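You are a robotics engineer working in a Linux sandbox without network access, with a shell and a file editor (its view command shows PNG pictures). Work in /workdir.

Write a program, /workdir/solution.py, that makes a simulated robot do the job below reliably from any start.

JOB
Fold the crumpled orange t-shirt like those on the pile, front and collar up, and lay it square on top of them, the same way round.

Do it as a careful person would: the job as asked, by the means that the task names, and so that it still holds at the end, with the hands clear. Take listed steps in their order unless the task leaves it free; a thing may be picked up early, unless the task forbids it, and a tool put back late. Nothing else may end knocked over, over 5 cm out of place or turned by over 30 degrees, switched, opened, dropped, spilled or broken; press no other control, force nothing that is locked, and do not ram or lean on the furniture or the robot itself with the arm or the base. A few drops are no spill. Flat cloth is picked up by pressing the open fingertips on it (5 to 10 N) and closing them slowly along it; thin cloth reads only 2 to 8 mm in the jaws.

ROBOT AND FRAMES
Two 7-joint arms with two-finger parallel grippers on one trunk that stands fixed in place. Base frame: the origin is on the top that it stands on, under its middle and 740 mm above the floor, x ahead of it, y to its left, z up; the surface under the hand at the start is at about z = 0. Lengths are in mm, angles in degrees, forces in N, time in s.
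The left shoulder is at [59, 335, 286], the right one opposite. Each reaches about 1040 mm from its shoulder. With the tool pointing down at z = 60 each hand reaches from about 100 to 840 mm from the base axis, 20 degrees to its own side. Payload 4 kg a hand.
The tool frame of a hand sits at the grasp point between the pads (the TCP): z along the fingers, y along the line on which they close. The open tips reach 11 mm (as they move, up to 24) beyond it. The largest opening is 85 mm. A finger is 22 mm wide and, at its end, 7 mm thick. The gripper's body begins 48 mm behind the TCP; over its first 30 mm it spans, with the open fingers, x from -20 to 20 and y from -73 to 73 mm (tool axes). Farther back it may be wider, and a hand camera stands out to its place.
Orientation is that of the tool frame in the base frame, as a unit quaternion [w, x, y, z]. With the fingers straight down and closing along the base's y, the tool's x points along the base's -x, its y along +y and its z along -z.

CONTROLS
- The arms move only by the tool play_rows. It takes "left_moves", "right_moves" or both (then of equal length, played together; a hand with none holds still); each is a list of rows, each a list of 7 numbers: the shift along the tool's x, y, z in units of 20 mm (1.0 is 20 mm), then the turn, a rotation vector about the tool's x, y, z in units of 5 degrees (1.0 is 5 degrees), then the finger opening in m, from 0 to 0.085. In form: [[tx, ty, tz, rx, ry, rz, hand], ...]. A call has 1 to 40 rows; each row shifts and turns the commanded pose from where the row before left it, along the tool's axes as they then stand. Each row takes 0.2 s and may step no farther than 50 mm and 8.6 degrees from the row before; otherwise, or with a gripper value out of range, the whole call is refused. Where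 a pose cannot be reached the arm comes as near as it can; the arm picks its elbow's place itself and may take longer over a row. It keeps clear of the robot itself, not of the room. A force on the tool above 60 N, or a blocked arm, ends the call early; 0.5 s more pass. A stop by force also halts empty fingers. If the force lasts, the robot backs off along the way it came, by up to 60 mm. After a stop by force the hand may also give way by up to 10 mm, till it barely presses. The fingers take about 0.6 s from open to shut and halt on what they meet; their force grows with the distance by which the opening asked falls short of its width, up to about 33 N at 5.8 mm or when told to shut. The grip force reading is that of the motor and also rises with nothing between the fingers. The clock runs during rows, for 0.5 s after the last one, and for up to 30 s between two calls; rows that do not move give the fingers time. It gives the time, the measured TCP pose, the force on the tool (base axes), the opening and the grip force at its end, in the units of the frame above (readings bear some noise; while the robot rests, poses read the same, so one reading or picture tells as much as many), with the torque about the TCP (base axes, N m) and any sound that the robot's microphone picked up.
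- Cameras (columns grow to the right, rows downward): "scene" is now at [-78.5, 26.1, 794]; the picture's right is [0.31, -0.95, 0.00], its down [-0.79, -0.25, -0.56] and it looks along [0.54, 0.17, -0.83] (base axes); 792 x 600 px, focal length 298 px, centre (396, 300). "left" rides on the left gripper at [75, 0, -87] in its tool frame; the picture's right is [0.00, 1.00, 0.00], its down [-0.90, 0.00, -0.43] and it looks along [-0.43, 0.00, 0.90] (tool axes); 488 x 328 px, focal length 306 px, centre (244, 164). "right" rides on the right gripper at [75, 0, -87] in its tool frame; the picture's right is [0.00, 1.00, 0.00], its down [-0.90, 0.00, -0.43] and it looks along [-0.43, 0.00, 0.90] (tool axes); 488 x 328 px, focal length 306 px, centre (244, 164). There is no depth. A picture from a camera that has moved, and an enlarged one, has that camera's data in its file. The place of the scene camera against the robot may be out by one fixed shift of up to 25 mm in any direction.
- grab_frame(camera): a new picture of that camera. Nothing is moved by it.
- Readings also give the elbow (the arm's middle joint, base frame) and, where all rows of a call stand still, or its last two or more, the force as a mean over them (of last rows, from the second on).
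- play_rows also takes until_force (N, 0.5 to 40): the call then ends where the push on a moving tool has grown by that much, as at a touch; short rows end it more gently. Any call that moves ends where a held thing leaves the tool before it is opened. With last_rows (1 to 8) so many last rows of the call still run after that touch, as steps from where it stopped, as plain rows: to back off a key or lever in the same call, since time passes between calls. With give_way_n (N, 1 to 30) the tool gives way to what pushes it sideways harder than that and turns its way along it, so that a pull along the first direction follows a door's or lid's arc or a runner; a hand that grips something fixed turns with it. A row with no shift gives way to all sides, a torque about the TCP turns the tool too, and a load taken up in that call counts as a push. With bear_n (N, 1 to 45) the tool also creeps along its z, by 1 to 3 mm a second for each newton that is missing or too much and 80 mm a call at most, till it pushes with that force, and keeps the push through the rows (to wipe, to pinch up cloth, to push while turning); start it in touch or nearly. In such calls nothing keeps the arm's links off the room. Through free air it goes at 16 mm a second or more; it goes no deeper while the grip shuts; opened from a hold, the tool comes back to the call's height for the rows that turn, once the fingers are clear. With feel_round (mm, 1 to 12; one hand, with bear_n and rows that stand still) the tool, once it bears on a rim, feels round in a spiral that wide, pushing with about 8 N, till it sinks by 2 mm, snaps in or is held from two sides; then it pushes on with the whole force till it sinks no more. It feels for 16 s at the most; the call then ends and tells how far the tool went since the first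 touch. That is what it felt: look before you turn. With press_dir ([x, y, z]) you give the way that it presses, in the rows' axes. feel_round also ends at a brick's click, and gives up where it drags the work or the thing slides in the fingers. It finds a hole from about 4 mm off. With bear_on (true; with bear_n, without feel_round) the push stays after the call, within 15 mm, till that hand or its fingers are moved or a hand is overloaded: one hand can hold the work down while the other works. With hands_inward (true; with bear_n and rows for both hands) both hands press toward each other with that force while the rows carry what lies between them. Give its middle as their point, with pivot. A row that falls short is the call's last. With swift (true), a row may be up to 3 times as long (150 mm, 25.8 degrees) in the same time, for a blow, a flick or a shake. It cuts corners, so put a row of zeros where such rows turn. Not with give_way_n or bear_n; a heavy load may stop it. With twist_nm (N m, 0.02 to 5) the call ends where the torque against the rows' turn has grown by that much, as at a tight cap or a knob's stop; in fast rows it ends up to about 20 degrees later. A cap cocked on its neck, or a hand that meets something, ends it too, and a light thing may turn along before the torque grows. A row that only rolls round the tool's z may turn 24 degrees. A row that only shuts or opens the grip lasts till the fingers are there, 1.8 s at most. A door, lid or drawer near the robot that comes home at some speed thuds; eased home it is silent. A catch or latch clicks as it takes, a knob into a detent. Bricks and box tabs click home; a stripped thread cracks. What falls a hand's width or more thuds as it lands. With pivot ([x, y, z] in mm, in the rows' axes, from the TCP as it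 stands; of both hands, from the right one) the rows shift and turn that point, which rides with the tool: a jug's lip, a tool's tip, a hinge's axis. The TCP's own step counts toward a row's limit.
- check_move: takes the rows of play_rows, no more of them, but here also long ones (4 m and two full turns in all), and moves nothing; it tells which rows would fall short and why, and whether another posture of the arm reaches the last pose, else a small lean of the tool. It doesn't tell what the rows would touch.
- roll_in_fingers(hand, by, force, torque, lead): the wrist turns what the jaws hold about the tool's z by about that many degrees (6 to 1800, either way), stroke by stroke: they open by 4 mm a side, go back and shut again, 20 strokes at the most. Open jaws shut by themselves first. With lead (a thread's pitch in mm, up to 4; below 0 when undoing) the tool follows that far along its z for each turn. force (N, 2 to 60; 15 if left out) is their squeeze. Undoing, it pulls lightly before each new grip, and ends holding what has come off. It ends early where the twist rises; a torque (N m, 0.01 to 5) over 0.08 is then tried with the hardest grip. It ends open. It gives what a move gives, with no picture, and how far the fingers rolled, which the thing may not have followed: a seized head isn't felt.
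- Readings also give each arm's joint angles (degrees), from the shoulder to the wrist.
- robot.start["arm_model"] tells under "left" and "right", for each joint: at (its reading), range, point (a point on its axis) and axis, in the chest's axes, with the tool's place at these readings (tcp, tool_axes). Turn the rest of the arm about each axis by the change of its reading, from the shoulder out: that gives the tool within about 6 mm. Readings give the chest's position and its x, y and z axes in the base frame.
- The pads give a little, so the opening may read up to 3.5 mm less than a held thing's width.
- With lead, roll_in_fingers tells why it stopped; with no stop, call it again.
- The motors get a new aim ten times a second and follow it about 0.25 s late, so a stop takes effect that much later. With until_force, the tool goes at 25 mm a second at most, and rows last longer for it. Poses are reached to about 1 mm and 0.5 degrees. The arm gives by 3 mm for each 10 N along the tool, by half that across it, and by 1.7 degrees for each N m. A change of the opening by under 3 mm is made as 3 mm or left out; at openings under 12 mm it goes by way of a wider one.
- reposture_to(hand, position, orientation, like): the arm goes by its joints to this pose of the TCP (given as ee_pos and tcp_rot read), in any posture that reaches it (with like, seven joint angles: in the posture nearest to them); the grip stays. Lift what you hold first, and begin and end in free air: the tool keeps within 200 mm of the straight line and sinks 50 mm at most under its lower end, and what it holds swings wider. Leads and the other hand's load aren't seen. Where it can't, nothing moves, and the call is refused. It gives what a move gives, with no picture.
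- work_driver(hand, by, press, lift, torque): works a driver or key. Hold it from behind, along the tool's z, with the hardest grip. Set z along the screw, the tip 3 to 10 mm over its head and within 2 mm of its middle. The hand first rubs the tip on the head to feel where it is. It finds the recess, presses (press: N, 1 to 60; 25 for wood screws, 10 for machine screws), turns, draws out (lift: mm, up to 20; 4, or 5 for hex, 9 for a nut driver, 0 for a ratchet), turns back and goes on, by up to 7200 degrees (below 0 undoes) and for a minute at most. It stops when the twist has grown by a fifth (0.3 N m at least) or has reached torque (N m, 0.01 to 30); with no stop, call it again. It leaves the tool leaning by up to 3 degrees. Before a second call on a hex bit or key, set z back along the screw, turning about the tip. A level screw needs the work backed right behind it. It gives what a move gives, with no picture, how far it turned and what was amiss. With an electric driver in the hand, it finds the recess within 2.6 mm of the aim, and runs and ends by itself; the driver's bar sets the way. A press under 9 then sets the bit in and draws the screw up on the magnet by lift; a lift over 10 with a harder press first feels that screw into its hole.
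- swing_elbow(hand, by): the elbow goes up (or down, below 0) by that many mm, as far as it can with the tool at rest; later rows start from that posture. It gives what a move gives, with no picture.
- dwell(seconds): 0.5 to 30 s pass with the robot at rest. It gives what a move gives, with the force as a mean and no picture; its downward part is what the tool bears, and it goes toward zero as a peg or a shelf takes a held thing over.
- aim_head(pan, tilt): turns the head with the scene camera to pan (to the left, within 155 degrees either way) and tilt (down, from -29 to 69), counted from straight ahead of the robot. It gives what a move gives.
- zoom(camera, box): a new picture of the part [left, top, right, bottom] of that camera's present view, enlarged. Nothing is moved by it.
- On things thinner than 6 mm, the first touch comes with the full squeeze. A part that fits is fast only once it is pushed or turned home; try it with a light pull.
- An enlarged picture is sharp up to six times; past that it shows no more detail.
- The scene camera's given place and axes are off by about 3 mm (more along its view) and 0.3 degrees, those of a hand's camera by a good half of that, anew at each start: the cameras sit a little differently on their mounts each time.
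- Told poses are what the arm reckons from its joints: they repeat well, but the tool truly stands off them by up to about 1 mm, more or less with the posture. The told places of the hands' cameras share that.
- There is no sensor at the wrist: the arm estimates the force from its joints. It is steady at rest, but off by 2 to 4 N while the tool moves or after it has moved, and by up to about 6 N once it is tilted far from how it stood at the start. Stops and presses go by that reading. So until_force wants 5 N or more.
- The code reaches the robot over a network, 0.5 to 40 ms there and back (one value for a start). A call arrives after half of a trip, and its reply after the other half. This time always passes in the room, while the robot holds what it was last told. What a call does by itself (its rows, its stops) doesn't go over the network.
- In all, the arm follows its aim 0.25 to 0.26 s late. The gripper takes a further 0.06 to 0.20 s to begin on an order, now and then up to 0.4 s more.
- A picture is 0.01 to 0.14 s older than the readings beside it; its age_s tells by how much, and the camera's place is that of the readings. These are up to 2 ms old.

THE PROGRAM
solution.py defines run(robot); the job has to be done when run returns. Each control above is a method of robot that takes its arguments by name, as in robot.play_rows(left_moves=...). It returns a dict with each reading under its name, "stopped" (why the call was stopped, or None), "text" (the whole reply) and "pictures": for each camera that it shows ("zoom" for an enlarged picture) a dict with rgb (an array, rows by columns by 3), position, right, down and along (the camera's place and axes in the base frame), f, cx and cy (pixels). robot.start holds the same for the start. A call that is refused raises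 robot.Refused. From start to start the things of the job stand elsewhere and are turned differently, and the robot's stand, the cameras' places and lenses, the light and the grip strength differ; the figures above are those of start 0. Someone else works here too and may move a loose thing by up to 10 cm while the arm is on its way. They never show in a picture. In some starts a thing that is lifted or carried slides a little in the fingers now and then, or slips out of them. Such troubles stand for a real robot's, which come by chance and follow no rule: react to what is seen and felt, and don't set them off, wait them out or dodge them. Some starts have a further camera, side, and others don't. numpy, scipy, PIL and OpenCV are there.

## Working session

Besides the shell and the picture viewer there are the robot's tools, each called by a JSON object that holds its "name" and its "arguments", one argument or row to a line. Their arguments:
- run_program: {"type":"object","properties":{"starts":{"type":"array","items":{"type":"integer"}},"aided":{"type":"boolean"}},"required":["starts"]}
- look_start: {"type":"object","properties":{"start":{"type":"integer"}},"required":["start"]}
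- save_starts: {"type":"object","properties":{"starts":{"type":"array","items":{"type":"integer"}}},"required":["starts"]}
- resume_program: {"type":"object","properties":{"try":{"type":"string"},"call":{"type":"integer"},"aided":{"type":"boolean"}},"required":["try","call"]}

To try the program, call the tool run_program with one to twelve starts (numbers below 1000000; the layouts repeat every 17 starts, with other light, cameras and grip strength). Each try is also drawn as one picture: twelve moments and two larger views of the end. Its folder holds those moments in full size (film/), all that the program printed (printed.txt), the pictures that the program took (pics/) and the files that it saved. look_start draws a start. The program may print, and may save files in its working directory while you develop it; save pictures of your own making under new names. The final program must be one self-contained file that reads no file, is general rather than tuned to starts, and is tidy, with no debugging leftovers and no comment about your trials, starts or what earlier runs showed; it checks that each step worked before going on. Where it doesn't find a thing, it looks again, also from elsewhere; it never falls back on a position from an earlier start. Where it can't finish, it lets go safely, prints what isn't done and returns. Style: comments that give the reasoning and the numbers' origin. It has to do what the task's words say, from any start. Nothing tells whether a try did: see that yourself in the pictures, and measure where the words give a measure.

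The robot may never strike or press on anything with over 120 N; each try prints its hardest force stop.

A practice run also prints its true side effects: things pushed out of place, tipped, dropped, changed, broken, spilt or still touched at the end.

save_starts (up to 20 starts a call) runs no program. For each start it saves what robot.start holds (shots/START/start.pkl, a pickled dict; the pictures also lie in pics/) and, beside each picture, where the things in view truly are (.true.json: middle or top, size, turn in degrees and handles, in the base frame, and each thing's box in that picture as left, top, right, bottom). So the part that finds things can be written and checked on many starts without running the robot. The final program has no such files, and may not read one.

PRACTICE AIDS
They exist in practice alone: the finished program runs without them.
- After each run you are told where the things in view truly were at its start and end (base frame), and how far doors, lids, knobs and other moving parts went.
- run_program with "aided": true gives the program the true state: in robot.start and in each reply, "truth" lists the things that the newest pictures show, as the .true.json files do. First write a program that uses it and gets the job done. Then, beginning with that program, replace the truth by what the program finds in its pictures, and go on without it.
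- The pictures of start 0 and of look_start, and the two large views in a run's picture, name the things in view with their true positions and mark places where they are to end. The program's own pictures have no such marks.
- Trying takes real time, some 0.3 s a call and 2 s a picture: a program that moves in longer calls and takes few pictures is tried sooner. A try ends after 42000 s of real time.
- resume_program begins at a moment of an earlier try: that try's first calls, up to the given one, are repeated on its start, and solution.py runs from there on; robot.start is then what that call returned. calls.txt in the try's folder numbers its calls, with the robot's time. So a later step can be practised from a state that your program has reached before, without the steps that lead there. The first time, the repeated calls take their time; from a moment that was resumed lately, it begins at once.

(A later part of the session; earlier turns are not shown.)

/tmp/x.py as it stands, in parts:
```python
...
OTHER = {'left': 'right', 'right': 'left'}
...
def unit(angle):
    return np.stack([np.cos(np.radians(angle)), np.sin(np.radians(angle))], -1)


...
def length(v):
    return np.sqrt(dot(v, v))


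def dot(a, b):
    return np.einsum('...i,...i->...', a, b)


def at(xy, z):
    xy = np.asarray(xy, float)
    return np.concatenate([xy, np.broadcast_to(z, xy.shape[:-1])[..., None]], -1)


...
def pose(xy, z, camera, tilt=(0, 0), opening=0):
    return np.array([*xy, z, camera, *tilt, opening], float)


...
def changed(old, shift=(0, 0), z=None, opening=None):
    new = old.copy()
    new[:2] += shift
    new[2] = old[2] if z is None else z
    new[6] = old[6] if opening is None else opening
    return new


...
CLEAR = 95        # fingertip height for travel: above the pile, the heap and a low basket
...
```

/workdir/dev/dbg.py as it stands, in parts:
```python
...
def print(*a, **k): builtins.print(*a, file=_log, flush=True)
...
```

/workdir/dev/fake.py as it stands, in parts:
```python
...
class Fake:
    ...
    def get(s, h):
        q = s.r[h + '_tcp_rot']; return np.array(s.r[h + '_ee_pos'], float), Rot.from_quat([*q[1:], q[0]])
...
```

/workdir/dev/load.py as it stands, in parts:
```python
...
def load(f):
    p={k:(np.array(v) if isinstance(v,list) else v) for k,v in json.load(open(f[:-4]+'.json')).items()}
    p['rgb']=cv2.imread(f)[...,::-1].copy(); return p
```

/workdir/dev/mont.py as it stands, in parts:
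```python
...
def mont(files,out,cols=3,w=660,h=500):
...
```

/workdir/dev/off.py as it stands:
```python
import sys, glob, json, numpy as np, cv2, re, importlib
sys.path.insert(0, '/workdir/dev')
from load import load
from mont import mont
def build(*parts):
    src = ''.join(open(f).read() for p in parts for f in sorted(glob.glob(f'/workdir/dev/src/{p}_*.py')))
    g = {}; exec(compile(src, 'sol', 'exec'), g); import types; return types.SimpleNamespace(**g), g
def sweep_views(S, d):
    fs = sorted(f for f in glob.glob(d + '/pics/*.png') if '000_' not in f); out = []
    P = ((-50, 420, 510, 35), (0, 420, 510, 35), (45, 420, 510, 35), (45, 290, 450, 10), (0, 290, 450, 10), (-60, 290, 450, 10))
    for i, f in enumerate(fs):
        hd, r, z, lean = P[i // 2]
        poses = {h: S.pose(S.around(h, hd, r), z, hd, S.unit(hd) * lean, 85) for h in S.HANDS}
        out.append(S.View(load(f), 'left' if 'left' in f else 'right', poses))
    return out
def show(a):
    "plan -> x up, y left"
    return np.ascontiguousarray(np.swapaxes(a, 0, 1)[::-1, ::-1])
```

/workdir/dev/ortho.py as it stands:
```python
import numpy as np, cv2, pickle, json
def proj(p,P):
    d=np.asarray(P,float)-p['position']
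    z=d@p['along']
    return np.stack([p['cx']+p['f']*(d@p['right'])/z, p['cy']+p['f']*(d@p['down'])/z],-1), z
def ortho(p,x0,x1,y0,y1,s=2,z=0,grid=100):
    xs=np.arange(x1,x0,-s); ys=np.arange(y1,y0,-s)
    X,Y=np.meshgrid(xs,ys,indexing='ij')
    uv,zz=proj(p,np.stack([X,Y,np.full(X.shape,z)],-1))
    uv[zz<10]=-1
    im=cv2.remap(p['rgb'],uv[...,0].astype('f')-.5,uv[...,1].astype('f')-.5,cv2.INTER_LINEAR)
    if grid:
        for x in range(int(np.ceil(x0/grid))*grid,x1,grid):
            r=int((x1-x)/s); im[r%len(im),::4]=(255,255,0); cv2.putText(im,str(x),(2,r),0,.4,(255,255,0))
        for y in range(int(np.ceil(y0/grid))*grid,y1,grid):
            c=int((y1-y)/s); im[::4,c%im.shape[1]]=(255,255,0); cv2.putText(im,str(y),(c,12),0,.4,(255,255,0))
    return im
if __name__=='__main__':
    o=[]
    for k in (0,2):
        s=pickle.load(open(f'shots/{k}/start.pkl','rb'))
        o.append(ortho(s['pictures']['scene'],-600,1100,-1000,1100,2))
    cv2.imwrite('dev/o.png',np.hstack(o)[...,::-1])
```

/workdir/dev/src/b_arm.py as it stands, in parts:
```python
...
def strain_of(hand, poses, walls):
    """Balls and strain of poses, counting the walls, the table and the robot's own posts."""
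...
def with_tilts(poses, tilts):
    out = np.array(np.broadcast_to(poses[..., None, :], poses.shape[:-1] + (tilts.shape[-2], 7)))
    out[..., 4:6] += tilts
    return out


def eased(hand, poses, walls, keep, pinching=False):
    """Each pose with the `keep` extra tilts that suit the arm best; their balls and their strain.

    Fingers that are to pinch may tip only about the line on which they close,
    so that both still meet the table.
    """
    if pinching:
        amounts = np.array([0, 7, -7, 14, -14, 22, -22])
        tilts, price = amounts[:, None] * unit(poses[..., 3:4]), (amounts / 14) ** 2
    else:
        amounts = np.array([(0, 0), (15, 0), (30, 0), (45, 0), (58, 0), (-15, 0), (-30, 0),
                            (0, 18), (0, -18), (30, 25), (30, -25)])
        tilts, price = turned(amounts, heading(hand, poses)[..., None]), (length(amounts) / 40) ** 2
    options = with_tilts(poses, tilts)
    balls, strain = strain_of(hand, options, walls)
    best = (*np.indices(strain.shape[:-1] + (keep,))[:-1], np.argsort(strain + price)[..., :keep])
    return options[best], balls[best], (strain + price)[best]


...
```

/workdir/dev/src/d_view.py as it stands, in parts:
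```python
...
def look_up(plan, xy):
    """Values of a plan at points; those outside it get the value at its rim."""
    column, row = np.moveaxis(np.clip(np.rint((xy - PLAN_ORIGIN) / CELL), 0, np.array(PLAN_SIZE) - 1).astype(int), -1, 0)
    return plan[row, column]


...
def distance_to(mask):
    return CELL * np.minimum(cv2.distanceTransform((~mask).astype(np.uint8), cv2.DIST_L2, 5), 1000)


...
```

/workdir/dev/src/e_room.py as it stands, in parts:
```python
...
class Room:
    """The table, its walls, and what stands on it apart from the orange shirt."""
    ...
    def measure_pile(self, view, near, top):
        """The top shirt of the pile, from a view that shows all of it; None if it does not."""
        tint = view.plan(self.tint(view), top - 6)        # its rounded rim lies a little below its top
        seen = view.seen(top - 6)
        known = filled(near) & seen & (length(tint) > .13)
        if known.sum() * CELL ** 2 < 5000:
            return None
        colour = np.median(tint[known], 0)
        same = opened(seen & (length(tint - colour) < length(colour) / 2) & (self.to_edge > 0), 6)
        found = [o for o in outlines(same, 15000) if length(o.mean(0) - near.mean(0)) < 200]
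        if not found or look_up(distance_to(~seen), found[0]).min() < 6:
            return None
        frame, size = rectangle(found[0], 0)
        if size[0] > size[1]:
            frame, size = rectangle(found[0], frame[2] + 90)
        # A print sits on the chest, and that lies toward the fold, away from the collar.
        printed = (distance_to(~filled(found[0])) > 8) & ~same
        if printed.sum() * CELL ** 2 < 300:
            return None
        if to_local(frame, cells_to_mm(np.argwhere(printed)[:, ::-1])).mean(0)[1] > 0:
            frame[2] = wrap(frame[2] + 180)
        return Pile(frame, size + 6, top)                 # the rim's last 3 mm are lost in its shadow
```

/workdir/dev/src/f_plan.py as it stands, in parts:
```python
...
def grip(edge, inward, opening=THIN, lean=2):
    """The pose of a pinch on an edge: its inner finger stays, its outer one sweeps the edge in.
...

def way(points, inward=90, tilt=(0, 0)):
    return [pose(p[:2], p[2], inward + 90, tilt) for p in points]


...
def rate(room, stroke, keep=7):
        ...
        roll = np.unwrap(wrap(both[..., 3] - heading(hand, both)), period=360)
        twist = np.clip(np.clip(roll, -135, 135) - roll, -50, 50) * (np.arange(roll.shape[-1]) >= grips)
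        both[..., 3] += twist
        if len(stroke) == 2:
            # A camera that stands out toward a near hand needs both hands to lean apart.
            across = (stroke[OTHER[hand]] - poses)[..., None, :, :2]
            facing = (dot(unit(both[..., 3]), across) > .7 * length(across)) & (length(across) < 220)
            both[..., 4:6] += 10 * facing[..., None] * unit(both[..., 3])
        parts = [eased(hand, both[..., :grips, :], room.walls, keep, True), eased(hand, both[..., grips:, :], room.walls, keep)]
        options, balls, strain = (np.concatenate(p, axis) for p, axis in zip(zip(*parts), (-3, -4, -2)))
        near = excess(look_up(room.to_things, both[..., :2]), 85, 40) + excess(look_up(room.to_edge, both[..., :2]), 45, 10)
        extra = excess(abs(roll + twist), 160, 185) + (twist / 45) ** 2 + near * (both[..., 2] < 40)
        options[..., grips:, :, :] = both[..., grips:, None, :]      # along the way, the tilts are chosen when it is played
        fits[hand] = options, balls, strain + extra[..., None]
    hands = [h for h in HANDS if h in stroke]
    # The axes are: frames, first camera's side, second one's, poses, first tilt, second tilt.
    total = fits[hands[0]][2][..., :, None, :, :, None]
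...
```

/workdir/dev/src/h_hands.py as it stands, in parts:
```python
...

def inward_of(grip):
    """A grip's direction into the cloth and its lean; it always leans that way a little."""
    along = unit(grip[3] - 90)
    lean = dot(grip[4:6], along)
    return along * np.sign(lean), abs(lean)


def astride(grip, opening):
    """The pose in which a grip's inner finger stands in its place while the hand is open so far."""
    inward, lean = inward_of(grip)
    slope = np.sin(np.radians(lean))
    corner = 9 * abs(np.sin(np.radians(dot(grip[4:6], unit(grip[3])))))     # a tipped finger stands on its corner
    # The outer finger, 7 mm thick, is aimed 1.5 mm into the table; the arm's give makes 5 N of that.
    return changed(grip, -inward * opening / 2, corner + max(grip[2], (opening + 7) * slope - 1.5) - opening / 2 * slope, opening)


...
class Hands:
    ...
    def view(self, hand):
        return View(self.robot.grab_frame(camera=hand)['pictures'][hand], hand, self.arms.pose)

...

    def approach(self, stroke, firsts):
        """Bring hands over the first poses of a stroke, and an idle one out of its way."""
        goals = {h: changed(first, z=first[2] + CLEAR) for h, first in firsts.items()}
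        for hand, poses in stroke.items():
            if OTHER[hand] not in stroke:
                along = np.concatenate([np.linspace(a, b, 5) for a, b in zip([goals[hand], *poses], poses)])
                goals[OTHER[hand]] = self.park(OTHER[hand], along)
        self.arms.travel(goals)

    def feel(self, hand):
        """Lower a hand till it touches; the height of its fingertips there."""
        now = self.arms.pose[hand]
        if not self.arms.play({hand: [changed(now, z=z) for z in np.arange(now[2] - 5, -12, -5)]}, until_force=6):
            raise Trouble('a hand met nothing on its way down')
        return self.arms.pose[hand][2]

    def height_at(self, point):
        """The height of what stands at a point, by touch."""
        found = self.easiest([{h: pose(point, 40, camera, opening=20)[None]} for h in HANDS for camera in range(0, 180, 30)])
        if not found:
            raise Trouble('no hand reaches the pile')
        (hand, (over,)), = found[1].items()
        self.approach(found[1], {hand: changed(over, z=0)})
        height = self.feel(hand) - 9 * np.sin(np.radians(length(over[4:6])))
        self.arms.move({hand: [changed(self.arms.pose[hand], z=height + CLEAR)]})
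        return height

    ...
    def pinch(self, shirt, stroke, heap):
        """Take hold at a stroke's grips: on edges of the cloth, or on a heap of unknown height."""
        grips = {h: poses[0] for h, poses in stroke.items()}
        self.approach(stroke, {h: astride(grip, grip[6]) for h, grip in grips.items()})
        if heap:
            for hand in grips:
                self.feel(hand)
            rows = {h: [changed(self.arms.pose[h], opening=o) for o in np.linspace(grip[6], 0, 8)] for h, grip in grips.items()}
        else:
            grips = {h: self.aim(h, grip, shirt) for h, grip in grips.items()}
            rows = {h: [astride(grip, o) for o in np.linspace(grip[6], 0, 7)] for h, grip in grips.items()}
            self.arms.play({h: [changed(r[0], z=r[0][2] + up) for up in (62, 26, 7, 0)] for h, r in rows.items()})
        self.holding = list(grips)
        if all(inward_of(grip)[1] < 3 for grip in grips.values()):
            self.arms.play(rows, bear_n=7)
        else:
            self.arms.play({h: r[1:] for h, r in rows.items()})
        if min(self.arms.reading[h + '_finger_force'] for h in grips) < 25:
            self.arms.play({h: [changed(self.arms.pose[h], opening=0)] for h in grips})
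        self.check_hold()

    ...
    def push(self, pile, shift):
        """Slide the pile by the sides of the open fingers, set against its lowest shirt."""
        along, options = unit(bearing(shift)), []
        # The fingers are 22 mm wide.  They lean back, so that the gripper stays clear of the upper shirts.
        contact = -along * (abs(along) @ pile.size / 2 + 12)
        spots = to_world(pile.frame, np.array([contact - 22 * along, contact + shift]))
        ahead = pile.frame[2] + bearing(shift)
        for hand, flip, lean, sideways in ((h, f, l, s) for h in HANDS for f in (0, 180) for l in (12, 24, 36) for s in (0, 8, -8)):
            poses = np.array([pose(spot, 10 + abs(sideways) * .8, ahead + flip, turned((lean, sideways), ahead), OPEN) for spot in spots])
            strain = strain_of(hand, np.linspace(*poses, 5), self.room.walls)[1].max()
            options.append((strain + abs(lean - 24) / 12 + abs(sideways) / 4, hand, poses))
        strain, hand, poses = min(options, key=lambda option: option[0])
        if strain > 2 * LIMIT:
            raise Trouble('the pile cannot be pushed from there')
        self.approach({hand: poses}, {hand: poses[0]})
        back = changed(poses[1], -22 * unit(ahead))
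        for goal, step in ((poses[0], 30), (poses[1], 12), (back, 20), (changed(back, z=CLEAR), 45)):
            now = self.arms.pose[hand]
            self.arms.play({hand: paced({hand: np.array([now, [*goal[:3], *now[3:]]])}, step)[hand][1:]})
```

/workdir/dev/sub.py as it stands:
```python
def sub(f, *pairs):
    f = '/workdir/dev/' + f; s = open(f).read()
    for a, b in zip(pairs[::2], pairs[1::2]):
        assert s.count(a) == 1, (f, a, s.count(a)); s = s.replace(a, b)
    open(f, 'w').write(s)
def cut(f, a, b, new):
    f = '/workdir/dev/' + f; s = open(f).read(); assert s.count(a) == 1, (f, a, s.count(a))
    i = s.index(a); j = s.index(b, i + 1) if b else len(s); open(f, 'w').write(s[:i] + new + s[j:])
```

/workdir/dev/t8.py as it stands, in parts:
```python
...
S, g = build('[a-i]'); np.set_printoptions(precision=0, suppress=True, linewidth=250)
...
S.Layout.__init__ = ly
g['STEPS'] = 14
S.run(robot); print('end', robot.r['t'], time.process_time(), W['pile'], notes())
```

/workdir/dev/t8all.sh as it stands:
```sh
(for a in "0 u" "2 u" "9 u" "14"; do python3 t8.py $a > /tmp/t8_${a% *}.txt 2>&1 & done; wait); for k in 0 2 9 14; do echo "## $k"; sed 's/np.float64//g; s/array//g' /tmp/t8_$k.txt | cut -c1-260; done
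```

```bash
cd /workdir/dev; python3 - <<'E'
from sub import *
sub('src/b_arm.py', "def eased(hand, poses, walls, keep, pinching=False):", "def eased(hand, poses, walls, keep, over=None):",
 """    Fingers that are to pinch may tip only about the line on which they close,
    so that both still meet the table.
    \"\"\"
    if pinching:""", """    Fingers that are to pinch come down from the poses `over` these.  They may tip
    only about the line on which they close, so that both still meet the table.
    \"\"\"
    if over is not None:""",
 "    balls, strain = strain_of(hand, options, walls)\n    best", "    balls, strain = strain_of(hand, options, walls)\n    if over is not None:\n        strain = np.maximum(strain, strain_of(hand, with_tilts(over, tilts), walls)[1])\n    best")
sub('src/f_plan.py', "        parts = [eased(hand, both[..., :grips, :], room.walls, keep, True), eased(", "        first = both[..., :grips, :]\n        parts = [eased(hand, first, room.walls, keep, over(first)), eased(",
 "def way(points", '''def inward_of(grips):
    """A grip's direction into the cloth and its lean; it always leans that way a little."""
    along = unit(grips[..., 3] - 90)
    lean = dot(grips[..., 4:6], along)
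    return along * np.sign(lean)[..., None], abs(lean)


def over(grips):
    """Where the open hand waits above a grip."""
    poses = grips.copy()
    poses[..., :3] += at(-inward_of(grips)[0] * grips[..., 6:] / 2, CLEAR)
    return poses


def way(points''')
cut('src/h_hands.py', "def inward_of(grip):", "def astride(", "")
cut('src/h_hands.py', "    def approach(self, stroke, firsts):", "        for hand, poses in stroke.items():\n            if OTHER", '''    def approach(self, stroke, goals):
        """Bring hands to where a stroke begins, and an idle one out of its way."""
''')
sub('src/h_hands.py', "self.approach(stroke, {h: astride(grip, grip[6]) for h, grip in grips.items()})", "self.approach(stroke, {h: over(grip) for h, grip in grips.items()})",
 "self.approach({hand: poses}, {hand: poses[0]})", "self.approach({hand: poses}, {hand: changed(poses[0], z=poses[0, 2] + CLEAR)})",
 "{h: pose(point, 40, camera, opening=20)[None]}", "{h: pose(point, 0, camera, opening=20)[None]}",
 """        (hand, (over,)), = found[1].items()
        self.approach(found[1], {hand: changed(over, z=0)})
        height = self.feel(hand) - 9 * np.sin(np.radians(length(over[4:6])))""", """        (hand, (probe,)), = found[1].items()
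        self.approach(found[1], {hand: changed(probe, z=CLEAR)})
        height = self.feel(hand) - 9 * np.sin(np.radians(length(probe[4:6])))""")
sub('src/h_hands.py', "{h: pose(point, 0, camera, opening=20)[None]}", "{h: pose(point, 40, camera, opening=20)[None]}")
sub('t8.py', "g['STEPS'] = 14", """g['STEPS'] = int(os.environ.get('N', 14)); mp = S.Room.measure_pile; ims = []
def m2(self, view, near, top):
    r = mp(self, view, near, top)
    if r is None and os.environ.get('PIC'): ims.append((view.colour * (.4 + .6 * view.valid[..., None])).astype('u1')[..., ::-1]); print(view.eye, top); mont(ims, 'm.png', 3, 488, 328)
    return r
S.Room.measure_pile = m2""")
E
N=1 PIC=1 python3 t8.py 9
```

```text
[ -13. -625.  446.] 32.822702939602976
[236. -88. 688.] 32.822702939602976
[236. -88. 688.] 32.822702939602976
Trying again: the pile was not found
Not done: the shirt does not lie folded and square on the pile.
end 49.5 7.197025247 [  79. -505.  -89.]  wall 84(look_at) arm 219(look_at) lim 5(feelr4) err 0 repost 6
```

View /workdir/dev/m.png

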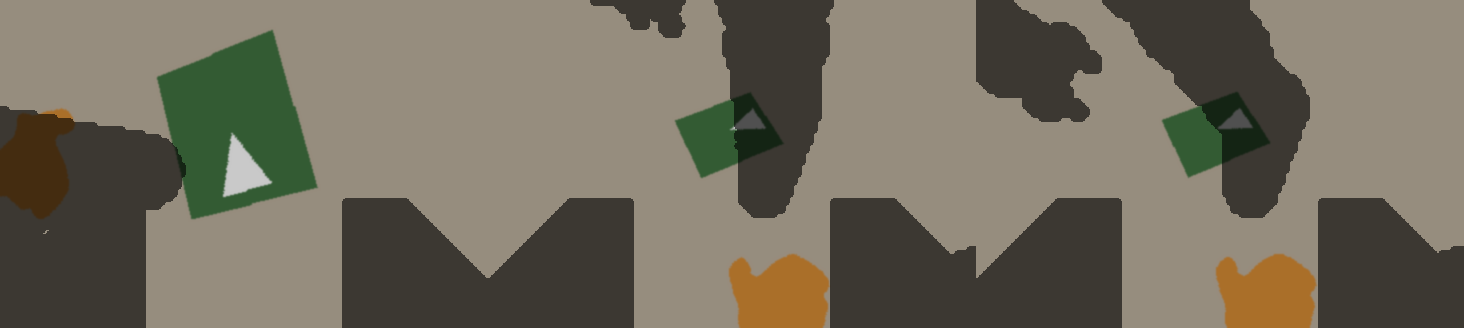

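```bash
cd /workdir/dev; python3 - <<'E'
from sub import *
sub('src/e_room.py', "        if not found or look_up(distance_to(~seen), found[0]).min() < 6:\n", "        if not found or np.mean(look_up(distance_to(~seen), found[0]) < 6) > .15:       # a whole side is 22 %\n",
 "from a view that shows all of it; None if it does not", "from a view that shows all four sides; None if it does not")
E
WHY=9 bash t8all.sh | cut -c1-230
```

```text
## 0
{'frame': ([656., 484.,  46.]), 'size': ([195., 231.]), 'top': (35.0)} {'shift': ([0., 0.]), 'side': 1, 'flat': ([266.,  40., 330.]), 'drags': {'left': ([336., 565., 194.]), 'right': ([189.,  19., 306.])}, 'spread': ([224., 355., 
   look [0.2, 3.8, 4.5, 4.5, 4.5, 4.5, 4.5, 4.5, 4.5, 4.5, 4.5, 4.5, 4.5, 4.5, 4.5, 4.5, 4.5, 4.5, 4.5, 4.5, 2.4, 3.4, 3.4, 1.5, 0.0, 0.0, 0.0]  wall 89(sweep) arm 166(look_at) lim 11(sweepr6) err 0 repost 11
heap True rating 0.4 plans [0.0, 0.1, 0.2] t 65.2 -> 83.4 cpu 0.3  wall 178(approach) arm 176(approach) lim 15(carryl6) err 0 repost 0
   look [0.0]  wall 154(look_at) arm 139(look_at) lim 33(look_atl6) err 0 repost 1
tip True rating 0.4 plans [0.0, 0.6, 0.2] t 89.5 -> 106.9 cpu 0.2  wall 162(approach) arm 142(approach) lim 13(carryl6) err 0 repost 1
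   look [0.0]  wall 172(look_at) arm 117(look_at) lim 31(look_atl6) err 0 repost 0
spread True rating 0.2 plans [0.0, 0.0, 0.1] t 109.0 -> 124.4 cpu 0.5  wall 172(approach) arm 67(release) lim 17(carryr6) err 0 repost 0
   look [0.8]  wall 153(look_at) arm 98(look_at) lim 23(look_atl6) err 0 repost 1
spread True rating 0.2 plans [0.0, 0.1, 0.0] t 130.1 -> 151.6 cpu 0.5  wall 144(release) arm 119(release) lim 14(carryr6) err 0 repost 1
   look [0.0]  wall 151(look_at) arm 116(look_at) lim 17(look_atl6) err 0 repost 1
hem True rating 1.9 plans [0.0, 0.5, 0.7] t 157.3 -> 173.7 cpu 0.4  wall 174(carry) arm 77(lead) lim 7(leadl4) err 0 repost 0
   look [0.0]  wall 198(look_at) arm 81(look_at) lim 17(look_atl4) err 0 repost 1
across True rating 0.5 plans [0.0, 0.1, 0.6] t 180.4 -> 201.2 cpu 0.4  wall 184(release) arm 128(release) lim 5(releasel4) err 0 repost 1
   look [0.1]  wall 175(look_at) arm 132(look_at) lim 14(look_atl4) err 0 repost 0
side True rating 0.0 plans [0.0, 0.0] t 204.1 -> 214.0 cpu 0.3  wall 182(approach) arm 214(approach) lim 25(approachr6) err 0 repost 0
   look [0.0]  wall 175(look_at) arm 187(look_at) lim 23(look_atl6) err 0 repost 0
side True rating 1.0 plans [0.0, 0.3] t 216.3 -> 230.8 cpu 0.3  wall 172(pinch) arm 123(approach) lim 11(leadl4) err 0 repost 1
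   look [0.0]  wall 194(look_at) arm 153(look_at) lim 18(look_atl6) err 0 repost 0
tow True rating 3.4 plans [0.9, 0.6] t 233.1 -> 248.2 cpu 0.3  wall 190(approach) arm 78(pinch) lim 10(releaser4) err 0 repost 1
   look [7.0, 0.4]  wall 199(look_at) arm 46(look_at) lim 16(look_atl6) err 0 repost 0
half True rating 2.7 plans [0.9, 2.1] t 251.3 -> 263.2 cpu 0.3  wall 197(approach) arm 78(pinch) lim 5(leadl4) err 0 repost 0
   look [6.7, 0.3, 0.0]  wall 197(look_at) arm 62(look_at) lim 15(look_atl6) err 0 repost 1
   WHY approach 137.4 left row 50/51 [ 109.  -94.   99. -210.   -2.   11.   51.] strain 3.1 (joints 0.0) reach 511 radius 492 bends [37. 93. 62.] roll -127 up -0.34 wall 226
      right row 50/51 [ 229. -163.   99.  150.  -16.   20.   51.] strain 5.2 (joints 5.2) reach 289 radius 267 bends [ 19. 137.  42.] roll 168 up 0.01 wall 641
      crowd 158.8 at 31
   WHY approach 35.3 left row 41/42 [ 109.  -94.   99. -210.   -2.   11.   51.] strain 3.1 (joints 0.0) reach 511 radius 492 bends [37. 93. 62.] roll -127 up -0.34 wall 226
      right row 41/42 [ 229. -163.   99.  150.  -16.   20.   51.] strain 5.2 (joints 5.2) reach 289 radius 267 bends [ 19. 137.  42.] roll 168 up 0.01 wall 641
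      crowd 69.2 at 25
   WHY approach 105.5 left row 62/63 [ 109.  -94.   99. -210.   -2.   11.   51.] strain 3.1 (joints 0.0) reach 511 radius 492 bends [37. 93. 62.] roll -127 up -0.34 wall 226
      right row 62/63 [ 229. -163.   99.  150.  -16.   20.   51.] strain 5.2 (joints 5.2) reach 289 radius 267 bends [ 19. 137.  42.] roll 168 up 0.01 wall 641
      crowd 192.3 at 14
   WHY approach 82.1 left row 21/73 [394. 157. 335. -56.  26.  -9.  70.] strain 6.2 (joints 6.1) reach 406 radius 227 bends [-11. 115.  49.] roll -19 up -0.64 wall 71
      right row 21/73 [468. 227. 490. -36.  36.   8.  85.] strain 7.9 (joints 7.9) reach 728 radius 562 bends [44. 16. 96.] roll -93 up -1.31 wall 427
      crowd 91.6 at 19
   WHY approach 91.9 left row 64/65 [ 109.  -94.   99. -210.   -2.   11.   51.] strain 3.1 (joints 0.0) reach 511 radius 492 bends [37. 93. 62.] roll -127 up -0.34 wall 226
      right row 64/65 [ 229. -163.   99.  150.  -16.   20.   51.] strain 5.2 (joints 5.2) reach 289 radius 267 bends [ 19. 137.  42.] roll 168 up 0.01 wall 641
      crowd 176.1 at 15
   WHY approach 10.6 left row 59/60 [ 109.  -94.   99. -210.   -2.   11.   51.] strain 3.1 (joints 0.0) reach 511 radius 492 bends [37. 93. 62.] roll -127 up -0.34 wall 226
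      right row 52/60 [ 229. -163.   99.  150.  -27.   29.   51.] strain 32.0 (joints 32.0) reach 321 radius 314 bends [ 30. 131.  54.] roll 179 up 0.18 wall 675
      crowd 3.8 at 52
   WHY approach 111.2 left row 66/67 [ 109.  -94.   99. -210.   -2.   11.   51.] strain 3.1 (joints 0.0) reach 511 radius 492 bends [37. 93. 62.] roll -127 up -0.34 wall 226
      right row 66/67 [ 229. -163.   99.  150.  -16.   20.   51.] strain 5.2 (joints 5.2) reach 289 radius 267 bends [ 19. 137.  42.] roll 168 up 0.01 wall 641
      crowd 141.7 at 54
stack True rating 8.6 plans [137.4, 5.2, 35.3, 105.5, 82.1, 91.9, 10.6, 5.2, 111.2, -1.5, 0.1, 0.1] t 271.6 -> 303.3 cpu 1.0  wall 200(approach) arm 66(lead) lim 0(pinchr7) err 0 repost 2
end 311.8 21.893110106 [655. 484.  46.]  wall 187(look_at) arm 144(look_at) lim 34(look_atl6) err 0 repost 2
## 2
{'frame': ([ 131., -553.,  -89.]), 'size': ([196., 232.]), 'top': (33.90317590935367)} {'shift': ([  0., 120.]), 'side': -1, 'flat': ([434.,  96., 156.]), 'drags': {'left': ([434., 110., 184.]), 'right': ([ 476., -464.,    6.])}, 
   look [0.3, 3.8, 4.5, 4.5, 4.5, 4.5, 4.5, 4.5, 4.5, 4.5, 4.5, 4.5, 4.5, 4.5, 4.5, 4.5, 4.5, 4.5, 4.5, 4.5, 2.4, 3.4, 3.4, 1.0, 0.0, 0.1, 0.2]  wall 102(sweep) arm 183(look_at) lim 9(feelr4) err 0 repost 7
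heap True rating 0.5 plans [0.0, 0.9, 0.0] t 50.2 -> 69.4 cpu 0.3  wall 133(release) arm 161(approach) lim 11(pinchr4) err 0 repost 0
   look [0.1]  wall 135(look_at) arm 311(look_at) lim 27(look_atl6) err 0 repost 1
tip True rating 0.1 plans [0.6, 0.1, 0.0] t 75.5 -> 96.7 cpu 0.2  wall 114(approach) arm 267(carry) lim 13(carryr6) err 0 repost 2
   look [0.4]  wall 115(look_at) arm 290(look_at) lim 26(look_atl6) err 0 repost 0
spread True rating 2.0 plans [0.0, 0.9, 0.9] t 99.8 -> 120.8 cpu 0.6  wall 59(carry) arm 227(release) lim 0(releaser4) err 0 repost 1
   look [0.6]  wall 226(look_at) arm 79(look_at) lim 8(look_atr6) err 0 repost 1
spread True rating 2.4 plans [0.0, 1.0, 0.8] t 127.5 -> 152.6 cpu 0.5  wall 49(stretch) arm 22(carry) lim 3(releaser4) err 0 repost 1
   look [0.4]  wall 226(look_at) arm 59(look_at) lim 9(look_atr6) err 0 repost 3
hem True rating 1.0 plans [0.6, 1.2, 0.8] t 165.3 -> 183.5 cpu 0.4  wall 39(release) arm 36(carry) lim 13(carryr6) err 0 repost 0
   look [0.3]  wall 42(look_at) arm 168(look_at) lim 24(look_atl4) err 0 repost 0
   WHY approach 16.5 left row 0/31 [313. -78. 490. -58.   6. -19.  85.] strain 0.0 (joints 0.0) reach 630 radius 376 bends [10. 63. 88.] roll -3 up -1.23 wall 276
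      right row 6/31 [378.  -2. 184.  80.  22.  18.  56.] strain 0.9 (joints 0.9) reach 356 radius 302 bends [ 11. 124.  17.] roll 19 up -0.17 wall 249
      crowd 187.3 at 20
   WHY approach 76.7 left row 6/33 [313. -78. 490. -58.   3. -25.  85.] strain 0.1 (joints 0.1) reach 610 radius 359 bends [ 7. 69. 83.] roll -9 up -1.14 wall 270
      right row 26/33 [291. 145.  98.  66.  11.  28.  39.] strain 7.1 (joints 7.1) reach 375 radius 362 bends [ 29. 121.   4.] roll 80 up -0.01 wall 318
      crowd 245.0 at 26
across True rating 6.7 plans [7.5, 7.5, 7.5, 7.5, 7.5, 7.5, 16.5, 7.5, 76.7, 0.3, 6.8] t 186.2 -> 204.0 cpu 0.6  wall 49(release) arm -61(lead) lim 0(releasel4) err 37 repost 0
   WHY look_at 23.5 left row 14/19 [443.  10. 390.  61.   9.  -8.  68.] strain 0.2 (joints 0.0) reach 606 radius 434 bends [17. 70. 82.] roll 101 up -1.04 wall 153
      right row 0/19 [574.  18.  93.  80.   5.  -1.  17.] strain 0.8 (joints 0.0) reach 613 radius 597 bends [49. 68. 60.] roll 42 up -0.55 wall 37
      crowd 194.8 at 5
   look [23.5, -28.7]  wall 70(look_at) arm -76(look_at) lim 10(look_atl4) err 0 repost 1
side True rating 2.1 plans [0.1, 2.1] t 212.1 -> 221.8 cpu 0.3  wall 201(release) arm 71(approach) lim 5(leadr4) err 0 repost 0
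   look [0.1, 0.0]  wall 118(look_at) arm 170(look_at) lim 17(look_atr6) err 0 repost 1
side True rating 0.3 plans [0.2, 0.1] t 229.6 -> 247.5 cpu 0.3  wall 49(pinch) arm 198(approach) lim 16(releaser4) err 0 repost 2
   look [0.0]  wall 131(look_at) arm 146(look_at) lim 23(look_atr4) err 0 repost 0
half True rating 2.1 plans [1.3, 0.1] t 250.0 -> 265.1 cpu 0.3  wall 112(release) arm 36(approach) lim 14(leadr4) err 0 repost 1
push [  0. 120.] [0.0, 0.3, 0.1] 285.4  wall 127(look_at) arm 44(look_at) lim 7(pushr4) err 0 repost 2
   look [0.3]  wall 205(look_at) arm 169(look_at) lim 12(look_atr6) err 0 repost 0
stack True rating 2.3 plans [2.4, 1.1, 0.2, 0.2] t 287.7 -> 309.8 cpu 0.4  wall 60(approach) arm 43(carry) lim 0(carryl7) err 0 repost 1
push [   0. -124.] [0.0, 0.0, 0.0] 324.9  wall 84(approach) arm 101(look_at) lim 24(look_atr6) err 0 repost 1
end 327.0 24.425166159 [ 125. -555.  -89.]  wall 221(look_at) arm 157(look_at) lim 17(look_atr6) err 0 repost 0
## 9
{'frame': ([  82., -501.,  -89.]), 'size': ([196., 234.]), 'top': (32.822702939602976)} {'shift': ([  0., 200.]), 'side': -1, 'flat': ([364., 166., 170.]), 'drags': {'left': ([406.,  96., 184.]), 'right': ([ 441., -429.,   10.])},
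   look [0.3, 3.8, 4.5, 4.5, 4.5, 4.5, 4.5, 4.5, 4.5, 4.5, 4.5, 4.5, 4.5, 4.5, 4.5, 4.5, 4.5, 4.5, 4.5, 4.5, 2.4, 3.4, 3.4, 1.5, 0.2, 0.0, 0.0]  wall 96(look_at) arm 142(look_at) lim 5(feelr4) err 0 repost 7
heap True rating 0.6 plans [0.7, 0.9, 0.1] t 50.8 -> 69.8 cpu 0.3  wall 114(approach) arm 121(approach) lim 13(carryr6) err 0 repost 0
   look [0.1]  wall 118(look_at) arm 269(look_at) lim 26(look_atl6) err 0 repost 2
tip True rating 0.2 plans [0.1, 1.1, 0.1] t 78.7 -> 93.7 cpu 0.2  wall 114(release) arm 243(carry) lim 10(carryr6) err 0 repost 0
   look [0.1]  wall 118(look_at) arm 251(look_at) lim 26(look_atl6) err 0 repost 0
spread True rating 4.6 plans [0.0, 3.6, 1.8] t 96.6 -> 117.8 cpu 0.5  wall 42(carry) arm 198(carry) lim 2(releaser4) err 0 repost 1
   look [0.5]  wall 137(look_at) arm 248(look_at) lim 7(look_atr4) err 0 repost 0
spread True rating 6.3 plans [4.0, 1.4, 1.9] t 121.5 -> 150.4 cpu 0.6  wall 51(pinch) arm 21(carry) lim 0(carryr7) err 1 repost 1
   look [0.2]  wall 163(look_at) arm 227(look_at) lim 10(look_atr4) err 0 repost 2
hem True rating 2.4 plans [0.0, 1.4, 0.6] t 159.5 -> 183.1 cpu 0.5  wall 46(pinch) arm 51(carry) lim 5(releasel4) err 0 repost 1
   WHY look_at 89.4 left row 11/17 [298.  62. 314. -36.   4.   7.  55.] strain 0.0 (joints 0.0) reach 516 radius 374 bends [ 9. 92. 82.] roll 20 up -0.80 wall 220
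      right row 8/17 [386. 123. 167. 181.  35. -43.  38.] strain 1.3 (joints 1.3) reach 685 radius 682 bends [ 66.  43. 107.] roll 103 up -0.25 wall 229
      crowd 226.4 at 5
   look [89.4, 1.0]  wall 53(look_at) arm 55(look_at) lim 11(look_atl4) err 0 repost 1
   WHY approach 58.0 left row 21/24 [ 131. -138.  121.  -97.    5.  -12.   42.] strain 0.0 (joints 0.0) reach 434 radius 403 bends [ 25. 109.  33.] roll -8 up -0.27 wall 427
      right row 6/24 [194.  65. 237. 155.  18.  -4.  67.] strain 0.1 (joints 0.0) reach 491 radius 417 bends [19. 97. 68.] roll 61 up -0.51 wall 393
      crowd 95.4 at 12
   WHY approach 86.4 left row 27/29 [ 125. -139.  111.  -99.    3.  -10.   41.] strain 0.0 (joints 0.0) reach 439 radius 412 bends [ 27. 108.  34.] roll -12 up -0.27 wall 431
      right row 23/29 [214. 179.  98.  80.   6.  20.  39.] strain 0.4 (joints 0.4) reach 434 radius 416 bends [ 30. 109.  20.] roll 8 up -0.18 wall 346
      crowd 225.6 at 23
   WHY approach 65.1 left row 23/33 [186.  -9. 354. -78.   9.  -0.  62.] strain 0.5 (joints 0.5) reach 523 radius 345 bends [ 4. 91. 83.] roll 0 up -0.90 wall 370
      right row 24/33 [214. 179.  98.  80. -30.  24.  39.] strain 0.2 (joints 0.2) reach 500 radius 495 bends [43. 96. 55.] roll 64 up -0.04 wall 185
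      crowd 207.3 at 21
   WHY approach 58.0 left row 0/30 [325. -70. 490. -56.   9. -14.  85.] strain 0.0 (joints 0.0) reach 644 radius 390 bends [13. 58. 93.] roll -0 up -1.28 wall 216
      right row 25/30 [214. 179.  98.  80.  14.  25.  39.] strain 3.7 (joints 3.7) reach 390 radius 376 bends [ 29. 118.   9.] roll -53 up -0.04 wall 356
      crowd 119.1 at 28
Trying again: no free way for the hands
   WHY look_at 35.8 left row 4/19 [296. -88. 490. -61. -19. -34.  85.] strain 8.2 (joints 0.0) reach 615 radius 416 bends [14. 67. 93.] roll -21 up -0.93 wall 164
      right row 7/19 [268. -62. 362. 169.  -5.   8.  85.] strain 1.0 (joints 1.0) reach 509 radius 325 bends [ 2. 94. 83.] roll 127 up -0.89 wall 264
      crowd 131.7 at 6
   WHY look_at 13.5 left row 9/16 [226.   7. 551. -63.   7. -14.  85.] strain 1.5 (joints 1.5) reach 638 radius 277 bends [  0.  60. 104.] roll -0 up -1.45 wall 316
      right row 10/16 [ 242. -147.  434.  156.  -22.   28.   85.] strain 2.8 (joints 2.8) reach 507 radius 301 bends [ -2.  94. 106.] roll 145 up -0.77 wall 202
      crowd 116.8 at 3
   WHY look_at 27.6 left row 0/19 [328. -86. 490. -57.   9. -13.  85.] strain 0.0 (joints 0.0) reach 653 radius 405 bends [15. 55. 93.] roll 0 up -1.30 wall 215
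      right row 10/19 [367. -80. 385. 143.  23.  -2.  85.] strain 1.2 (joints 1.2) reach 507 radius 319 bends [ 1. 94. 74.] roll 84 up -0.83 wall 214
      crowd 128.2 at 11
   WHY look_at 49.7 left row 5/22 [ 224. -121.  490.  -70.  -24.  -20.   85.] strain 1.1 (joints 0.0) reach 656 radius 449 bends [ 20.  54. 103.] roll -12 up -1.12 wall 210
      right row 8/22 [243. -45. 352. 180.   5.  10.  85.] strain 3.1 (joints 3.1) reach 471 radius 277 bends [ -5. 102.  72.] roll 124 up -0.86 wall 336
      crowd 229.0 at 9
   WHY look_at 33.1 left row 7/26 [ 224. -119.  491.  -70.  -28.  -29.   85.] strain 4.4 (joints 0.0) reach 623 radius 430 bends [16. 65. 96.] roll -20 up -0.92 wall 194
      right row 11/26 [191. -49. 361. 195.  -5.  36.  85.] strain 29.0 (joints 29.0) reach 381 radius 184 bends [-17. 120.  67.] roll 176 up -0.59 wall 343
      crowd 107.4 at 9
   WHY look_at 10.4 left row 15/24 [ 224. -121.  490.  -70.   25.   -7.   85.] strain 0.0 (joints 0.0) reach 642 radius 413 bends [15. 59. 96.] roll 12 up -1.17 wall 345
      right row 5/24 [201.  -5. 336. 198.  24. -21.  85.] strain 1.8 (joints 0.0) reach 544 radius 438 bends [18. 86. 97.] roll 109 up -0.60 wall 396
      crowd 118.6 at 12
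   look [58.0, 58.0, 58.0, 58.0, 58.0, 58.0, 86.4, 65.1, 58.0, 0.0, 35.8, 13.5, 27.6, 49.7, 33.1, 10.4, 3.6]  wall 106(look_at) arm 43(look_at) lim 9(look_atr6) err 0 repost 1
   WHY approach 54.7 left row 0/13 [ 214. -124.  453.  -73.   16.   -7.   81.] strain 0.0 (joints 0.0) reach 633 radius 419 bends [16. 62. 93.] roll 6 up -1.17 wall 344
      right row 0/13 [ 371. -154.  381.  111.  -11.   31.   81.] strain 0.1 (joints 0.1) reach 520 radius 369 bends [ 8. 91. 91.] roll 112 up -0.68 wall 132
      crowd 54.7 at 12
   WHY approach 102.7 left row 15/39 [ 224. -121.  490.  -70.  -28.  -34.   85.] strain 2.5 (joints 0.0) reach 600 radius 413 bends [14. 72. 91.] roll -25 up -0.80 wall 196
      right row 33/39 [214. 179.  98.  80.  26.  24.  39.] strain 4.0 (joints 1.3) reach 390 radius 380 bends [ 32. 118.  25.] roll -84 up 0.05 wall 372
      crowd 190.3 at 13
Trying again: no free way for the hands
   look [54.7, 54.7, 54.7, 54.7, 54.7, 54.7, 54.7, 54.7, 102.7, 0.0, 0.0]  wall 128(look_at) arm 156(look_at) lim 17(look_atl6) err 0 repost 0
   WHY approach 53.6 left row 0/13 [ 214. -124.  453.  -73.   16.   -7.   81.] strain 0.0 (joints 0.0) reach 633 radius 419 bends [16. 62. 93.] roll 6 up -1.17 wall 344
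      right row 0/13 [ 371. -154.  381.  111.  -11.   31.   81.] strain 0.1 (joints 0.1) reach 520 radius 369 bends [ 8. 91. 91.] roll 112 up -0.68 wall 132
      crowd 53.6 at 12
   WHY approach 149.6 left row 14/37 [ 224. -121.  490.  -70.   39.  -38.   85.] strain 10.5 (joints 3.7) reach 472 radius 268 bends [ -6. 102.  55.] roll 44 up -0.48 wall 357
      right row 30/37 [214. 179.  98.  80.  26.  24.  39.] strain 4.0 (joints 1.3) reach 390 radius 381 bends [ 32. 118.  25.] roll -84 up 0.05 wall 372
      crowd 149.8 at 13
Trying again: no free way for the hands
   look [53.6, 53.6, 53.6, 53.6, 53.6, 53.6, 53.6, 53.6, 149.6, 0.0, 0.0]  wall 128(look_at) arm 156(let_go) lim 17(let_gol6) err 0 repost 0
heap True rating 0.1 plans [0.0, 0.2, 0.1] t 203.3 -> 222.1 cpu 0.3  wall 114(release) arm 140(approach) lim 14(carryr6) err 0 repost 0
   look [0.5]  wall 116(look_at) arm 222(look_at) lim 17(look_atr6) err 0 repost 1
tip True rating 0.2 plans [0.6, 1.1, 0.1] t 228.0 -> 246.0 cpu 0.2  wall 114(release) arm 235(approach) lim 11(carryr6) err 0 repost 1
   look [0.1]  wall 118(look_at) arm 240(look_at) lim 26(look_atl6) err 0 repost 0
spread True rating 4.6 plans [0.0, 3.6, 1.8] t 248.9 -> 270.1 cpu 0.5  wall 42(carry) arm 198(carry) lim 2(releaser4) err 0 repost 1
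   look [0.5]  wall 137(look_at) arm 248(look_at) lim 7(look_atr4) err 0 repost 0
spread True rating 6.3 plans [4.0, 1.4, 1.9] t 273.8 -> 305.7 cpu 0.6  wall 51(pinch) arm 7(carry) lim 0(carryr7) err 1 repost 2
   look [0.2]  wall 163(look_at) arm 227(look_at) lim 10(look_atr4) err 0 repost 2
hem True rating 2.4 plans [0.0, 1.4, 0.6] t 314.8 -> 338.4 cpu 0.4  wall 46(pinch) arm 51(carry) lim 5(releasel4) err 0 repost 1
   WHY look_at 89.4 left row 11/17 [298.  62. 314. -36.   4.   7.  55.] strain 0.0 (joints 0.0) reach 516 radius 374 bends [ 9. 92. 82.] roll 20 up -0.80 wall 220
      right row 8/17 [386. 123. 167. 181.  35. -43.  38.] strain 1.3 (joints 1.3) reach 685 radius 682 bends [ 66.  43. 107.] roll 103 up -0.25 wall 229
      crowd 226.4 at 5
   look [89.4, 1.0]  wall 53(look_at) arm 55(look_at) lim 11(look_atl4) err 0 repost 1
   WHY approach 58.0 left row 21/24 [ 131. -138.  121.  -97.    5.  -12.   42.] strain 0.0 (joints 0.0) reach 434 radius 403 bends [ 25. 109.  33.] roll -8 up -0.27 wall 427
      right row 6/24 [194.  65. 237. 155.  18.  -4.  67.] strain 0.1 (joints 0.0) reach 491 radius 417 bends [19. 97. 68.] roll 61 up -0.51 wall 393
      crowd 95.4 at 12
   WHY approach 86.4 left row 27/29 [ 125. -139.  111.  -99.    3.  -10.   41.] strain 0.0 (joints 0.0) reach 439 radius 412 bends [ 27. 108.  34.] roll -12 up -0.27 wall 431
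      right row 23/29 [214. 179.  98.  80.   6.  20.  39.] strain 0.4 (joints 0.4) reach 434 radius 416 bends [ 30. 109.  20.] roll 8 up -0.18 wall 346
      crowd 225.6 at 23
   WHY approach 65.1 left row 23/33 [186.  -9. 354. -78.   9.  -0.  62.] strain 0.5 (joints 0.5) reach 523 radius 345 bends [ 4. 91. 83.] roll 0 up -0.90 wall 370
      right row 24/33 [214. 179.  98.  80. -30.  24.  39.] strain 0.2 (joints 0.2) reach 500 radius 495 bends [43. 96. 55.] roll 64 up -0.04 wall 185
      crowd 207.3 at 21
   WHY approach 58.0 left row 0/30 [325. -70. 490. -56.   9. -14.  85.] strain 0.0 (joints 0.0) reach 644 radius 390 bends [13. 58. 93.] roll -0 up -1.28 wall 216
      right row 25/30 [214. 179.  98.  80.  14.  25.  39.] strain 3.7 (joints 3.7) reach 390 radius 376 bends [ 29. 118.   9.] roll -53 up -0.04 wall 356
      crowd 119.1 at 28
Trying again: no free way for the hands
Not done: the shirt does not lie folded and square on the pile.
end 346.7 24.402177169 [  79. -505.  -89.]  wall 252(let_go) arm 55(let_go) lim 24(let_gol6) err 0 repost 0
## 14
{'frame': ([619., 448.,  46.]), 'size': ([194., 230.]), 'top': (35.0)} {'shift': ([0., 0.]), 'side': 1, 'flat': ([231.,   5., 326.]), 'drags': {'left': ([266., 530., 204.]), 'right': ([154., -16., 306.])}, 'spread': ([210., 320., 
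   look [0.1, 3.8, 4.5, 4.5, 4.5, 4.5, 4.5, 4.5, 4.5, 4.5, 4.5, 4.5, 4.5, 4.5, 4.5, 4.5, 4.5, 4.5, 4.5, 4.5, 2.4, 3.4, 3.4, 1.5, 0.0, 0.0, 0.0]  wall 89(sweep) arm 175(look_at) lim 11(sweepr6) err 0 repost 11
heap True rating 0.4 plans [0.0, 0.3, 0.2] t 65.2 -> 83.4 cpu 0.3  wall 152(release) arm 145(approach) lim 13(carryl6) err 0 repost 0
   look [0.0]  wall 164(look_at) arm 102(look_at) lim 19(look_atl6) err 0 repost 0
tip True rating 0.4 plans [0.0, 0.7, 0.2] t 86.5 -> 100.9 cpu 0.2  wall 152(release) arm 115(approach) lim 13(carryl6) err 0 repost 0
   look [0.0]  wall 165(look_at) arm 106(look_at) lim 19(look_atl6) err 0 repost 0
spread True rating 0.4 plans [0.0, 0.2, 0.1] t 103.2 -> 118.8 cpu 0.5  wall 152(pinch) arm 91(release) lim 13(carryr6) err 0 repost 0
   look [0.0]  wall 103(look_at) arm 92(look_at) lim 21(look_atl6) err 0 repost 0
spread True rating 0.3 plans [0.0, 0.0, 0.0] t 121.3 -> 138.6 cpu 0.6  wall 113(approach) arm 136(release) lim 18(carryr6) err 0 repost 0
   look [0.0]  wall 103(look_at) arm 127(look_at) lim 21(look_atl6) err 0 repost 0
hem True rating 1.7 plans [0.0, 1.5, 1.0] t 141.3 -> 164.7 cpu 0.4  wall 124(approach) arm 74(lead) lim 7(leadl4) err 0 repost 2
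   look [0.2]  wall 201(look_at) arm 71(look_at) lim 17(look_atl6) err 0 repost 1
side True rating 0.0 plans [0.0, 0.0] t 171.2 -> 183.1 cpu 0.3  wall 209(approach) arm 165(approach) lim 19(approachl6) err 0 repost 0
   look [0.0]  wall 173(look_at) arm 136(look_at) lim 25(look_atl6) err 0 repost 0
side True rating 1.2 plans [0.1, 0.6] t 185.4 -> 196.9 cpu 0.3  wall 173(approach) arm 138(approach) lim 7(pinchl4) err 0 repost 0
   look [0.0]  wall 192(look_at) arm 97(look_at) lim 18(look_atl6) err 0 repost 1
tow True rating 3.4 plans [4.6, 1.1, 0.9] t 202.2 -> 215.3 cpu 0.3  wall 191(approach) arm 76(release) lim 6(releaser4) err 0 repost 1
   look [5.0, 0.3]  wall 196(look_at) arm 14(look_at) lim 14(look_atr6) err 0 repost 1
half True rating 2.5 plans [1.0, 0.6] t 221.4 -> 233.7 cpu 0.3  wall 193(approach) arm 75(approach) lim 7(leadl4) err 0 repost 0
   look [6.2, 0.4, 0.0]  wall 201(look_at) arm 40(look_at) lim 12(look_atr6) err 0 repost 0
   WHY approach 79.5 left row 33/34 [104. -59.  99. -34.   2.  10.  51.] strain 0.7 (joints 0.0) reach 467 radius 446 bends [ 32. 103.  55.] roll 53 up -0.29 wall 216
      right row 27/34 [258. -83. 170. -34. -56.  13.  57.] strain 5.5 (joints 5.5) reach 508 radius 504 bends [45. 94. 93.] roll -43 up 0.21 wall 661
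      crowd 121.6 at 20
stack True rating 6.1 plans [79.5, 1.2, 0.8, 0.0, 0.1] t 238.7 -> 261.4 cpu 0.4  wall 140(lead) arm 57(approach) lim 1(pinchr4) err 0 repost 1
end 267.1 18.781768222 [619. 448.  46.]  wall 159(look_at) arm 138(look_at) lim 13(look_atl6) err 0 repost 1
```

```bash
cd /workdir/dev; SZ=520 python3 steps.py 019_start19 4 5 10; cp m.png m1.png; SZ=520 python3 steps.py 019_start9 4 5 12; python3 - <<'E'
import cv2, numpy as np
a, b = cv2.imread('m1.png'), cv2.imread('m.png'); cv2.imwrite('m.png', cv2.resize(np.vstack([a, b]), None, fx=.8, fy=.8))
import pickle
s = pickle.load(open('../shots/0/start.pkl', 'rb')); m = s['arm_model']['left']
print([j['range'] for j in (m['joints'] if isinstance(m, dict) and 'joints' in m else m)] if True else '')
E
```

```text
Traceback (most recent call last):
  File "<stdin>", line 5, in <module>
TypeError: string indices must be integers, not 'str'
```

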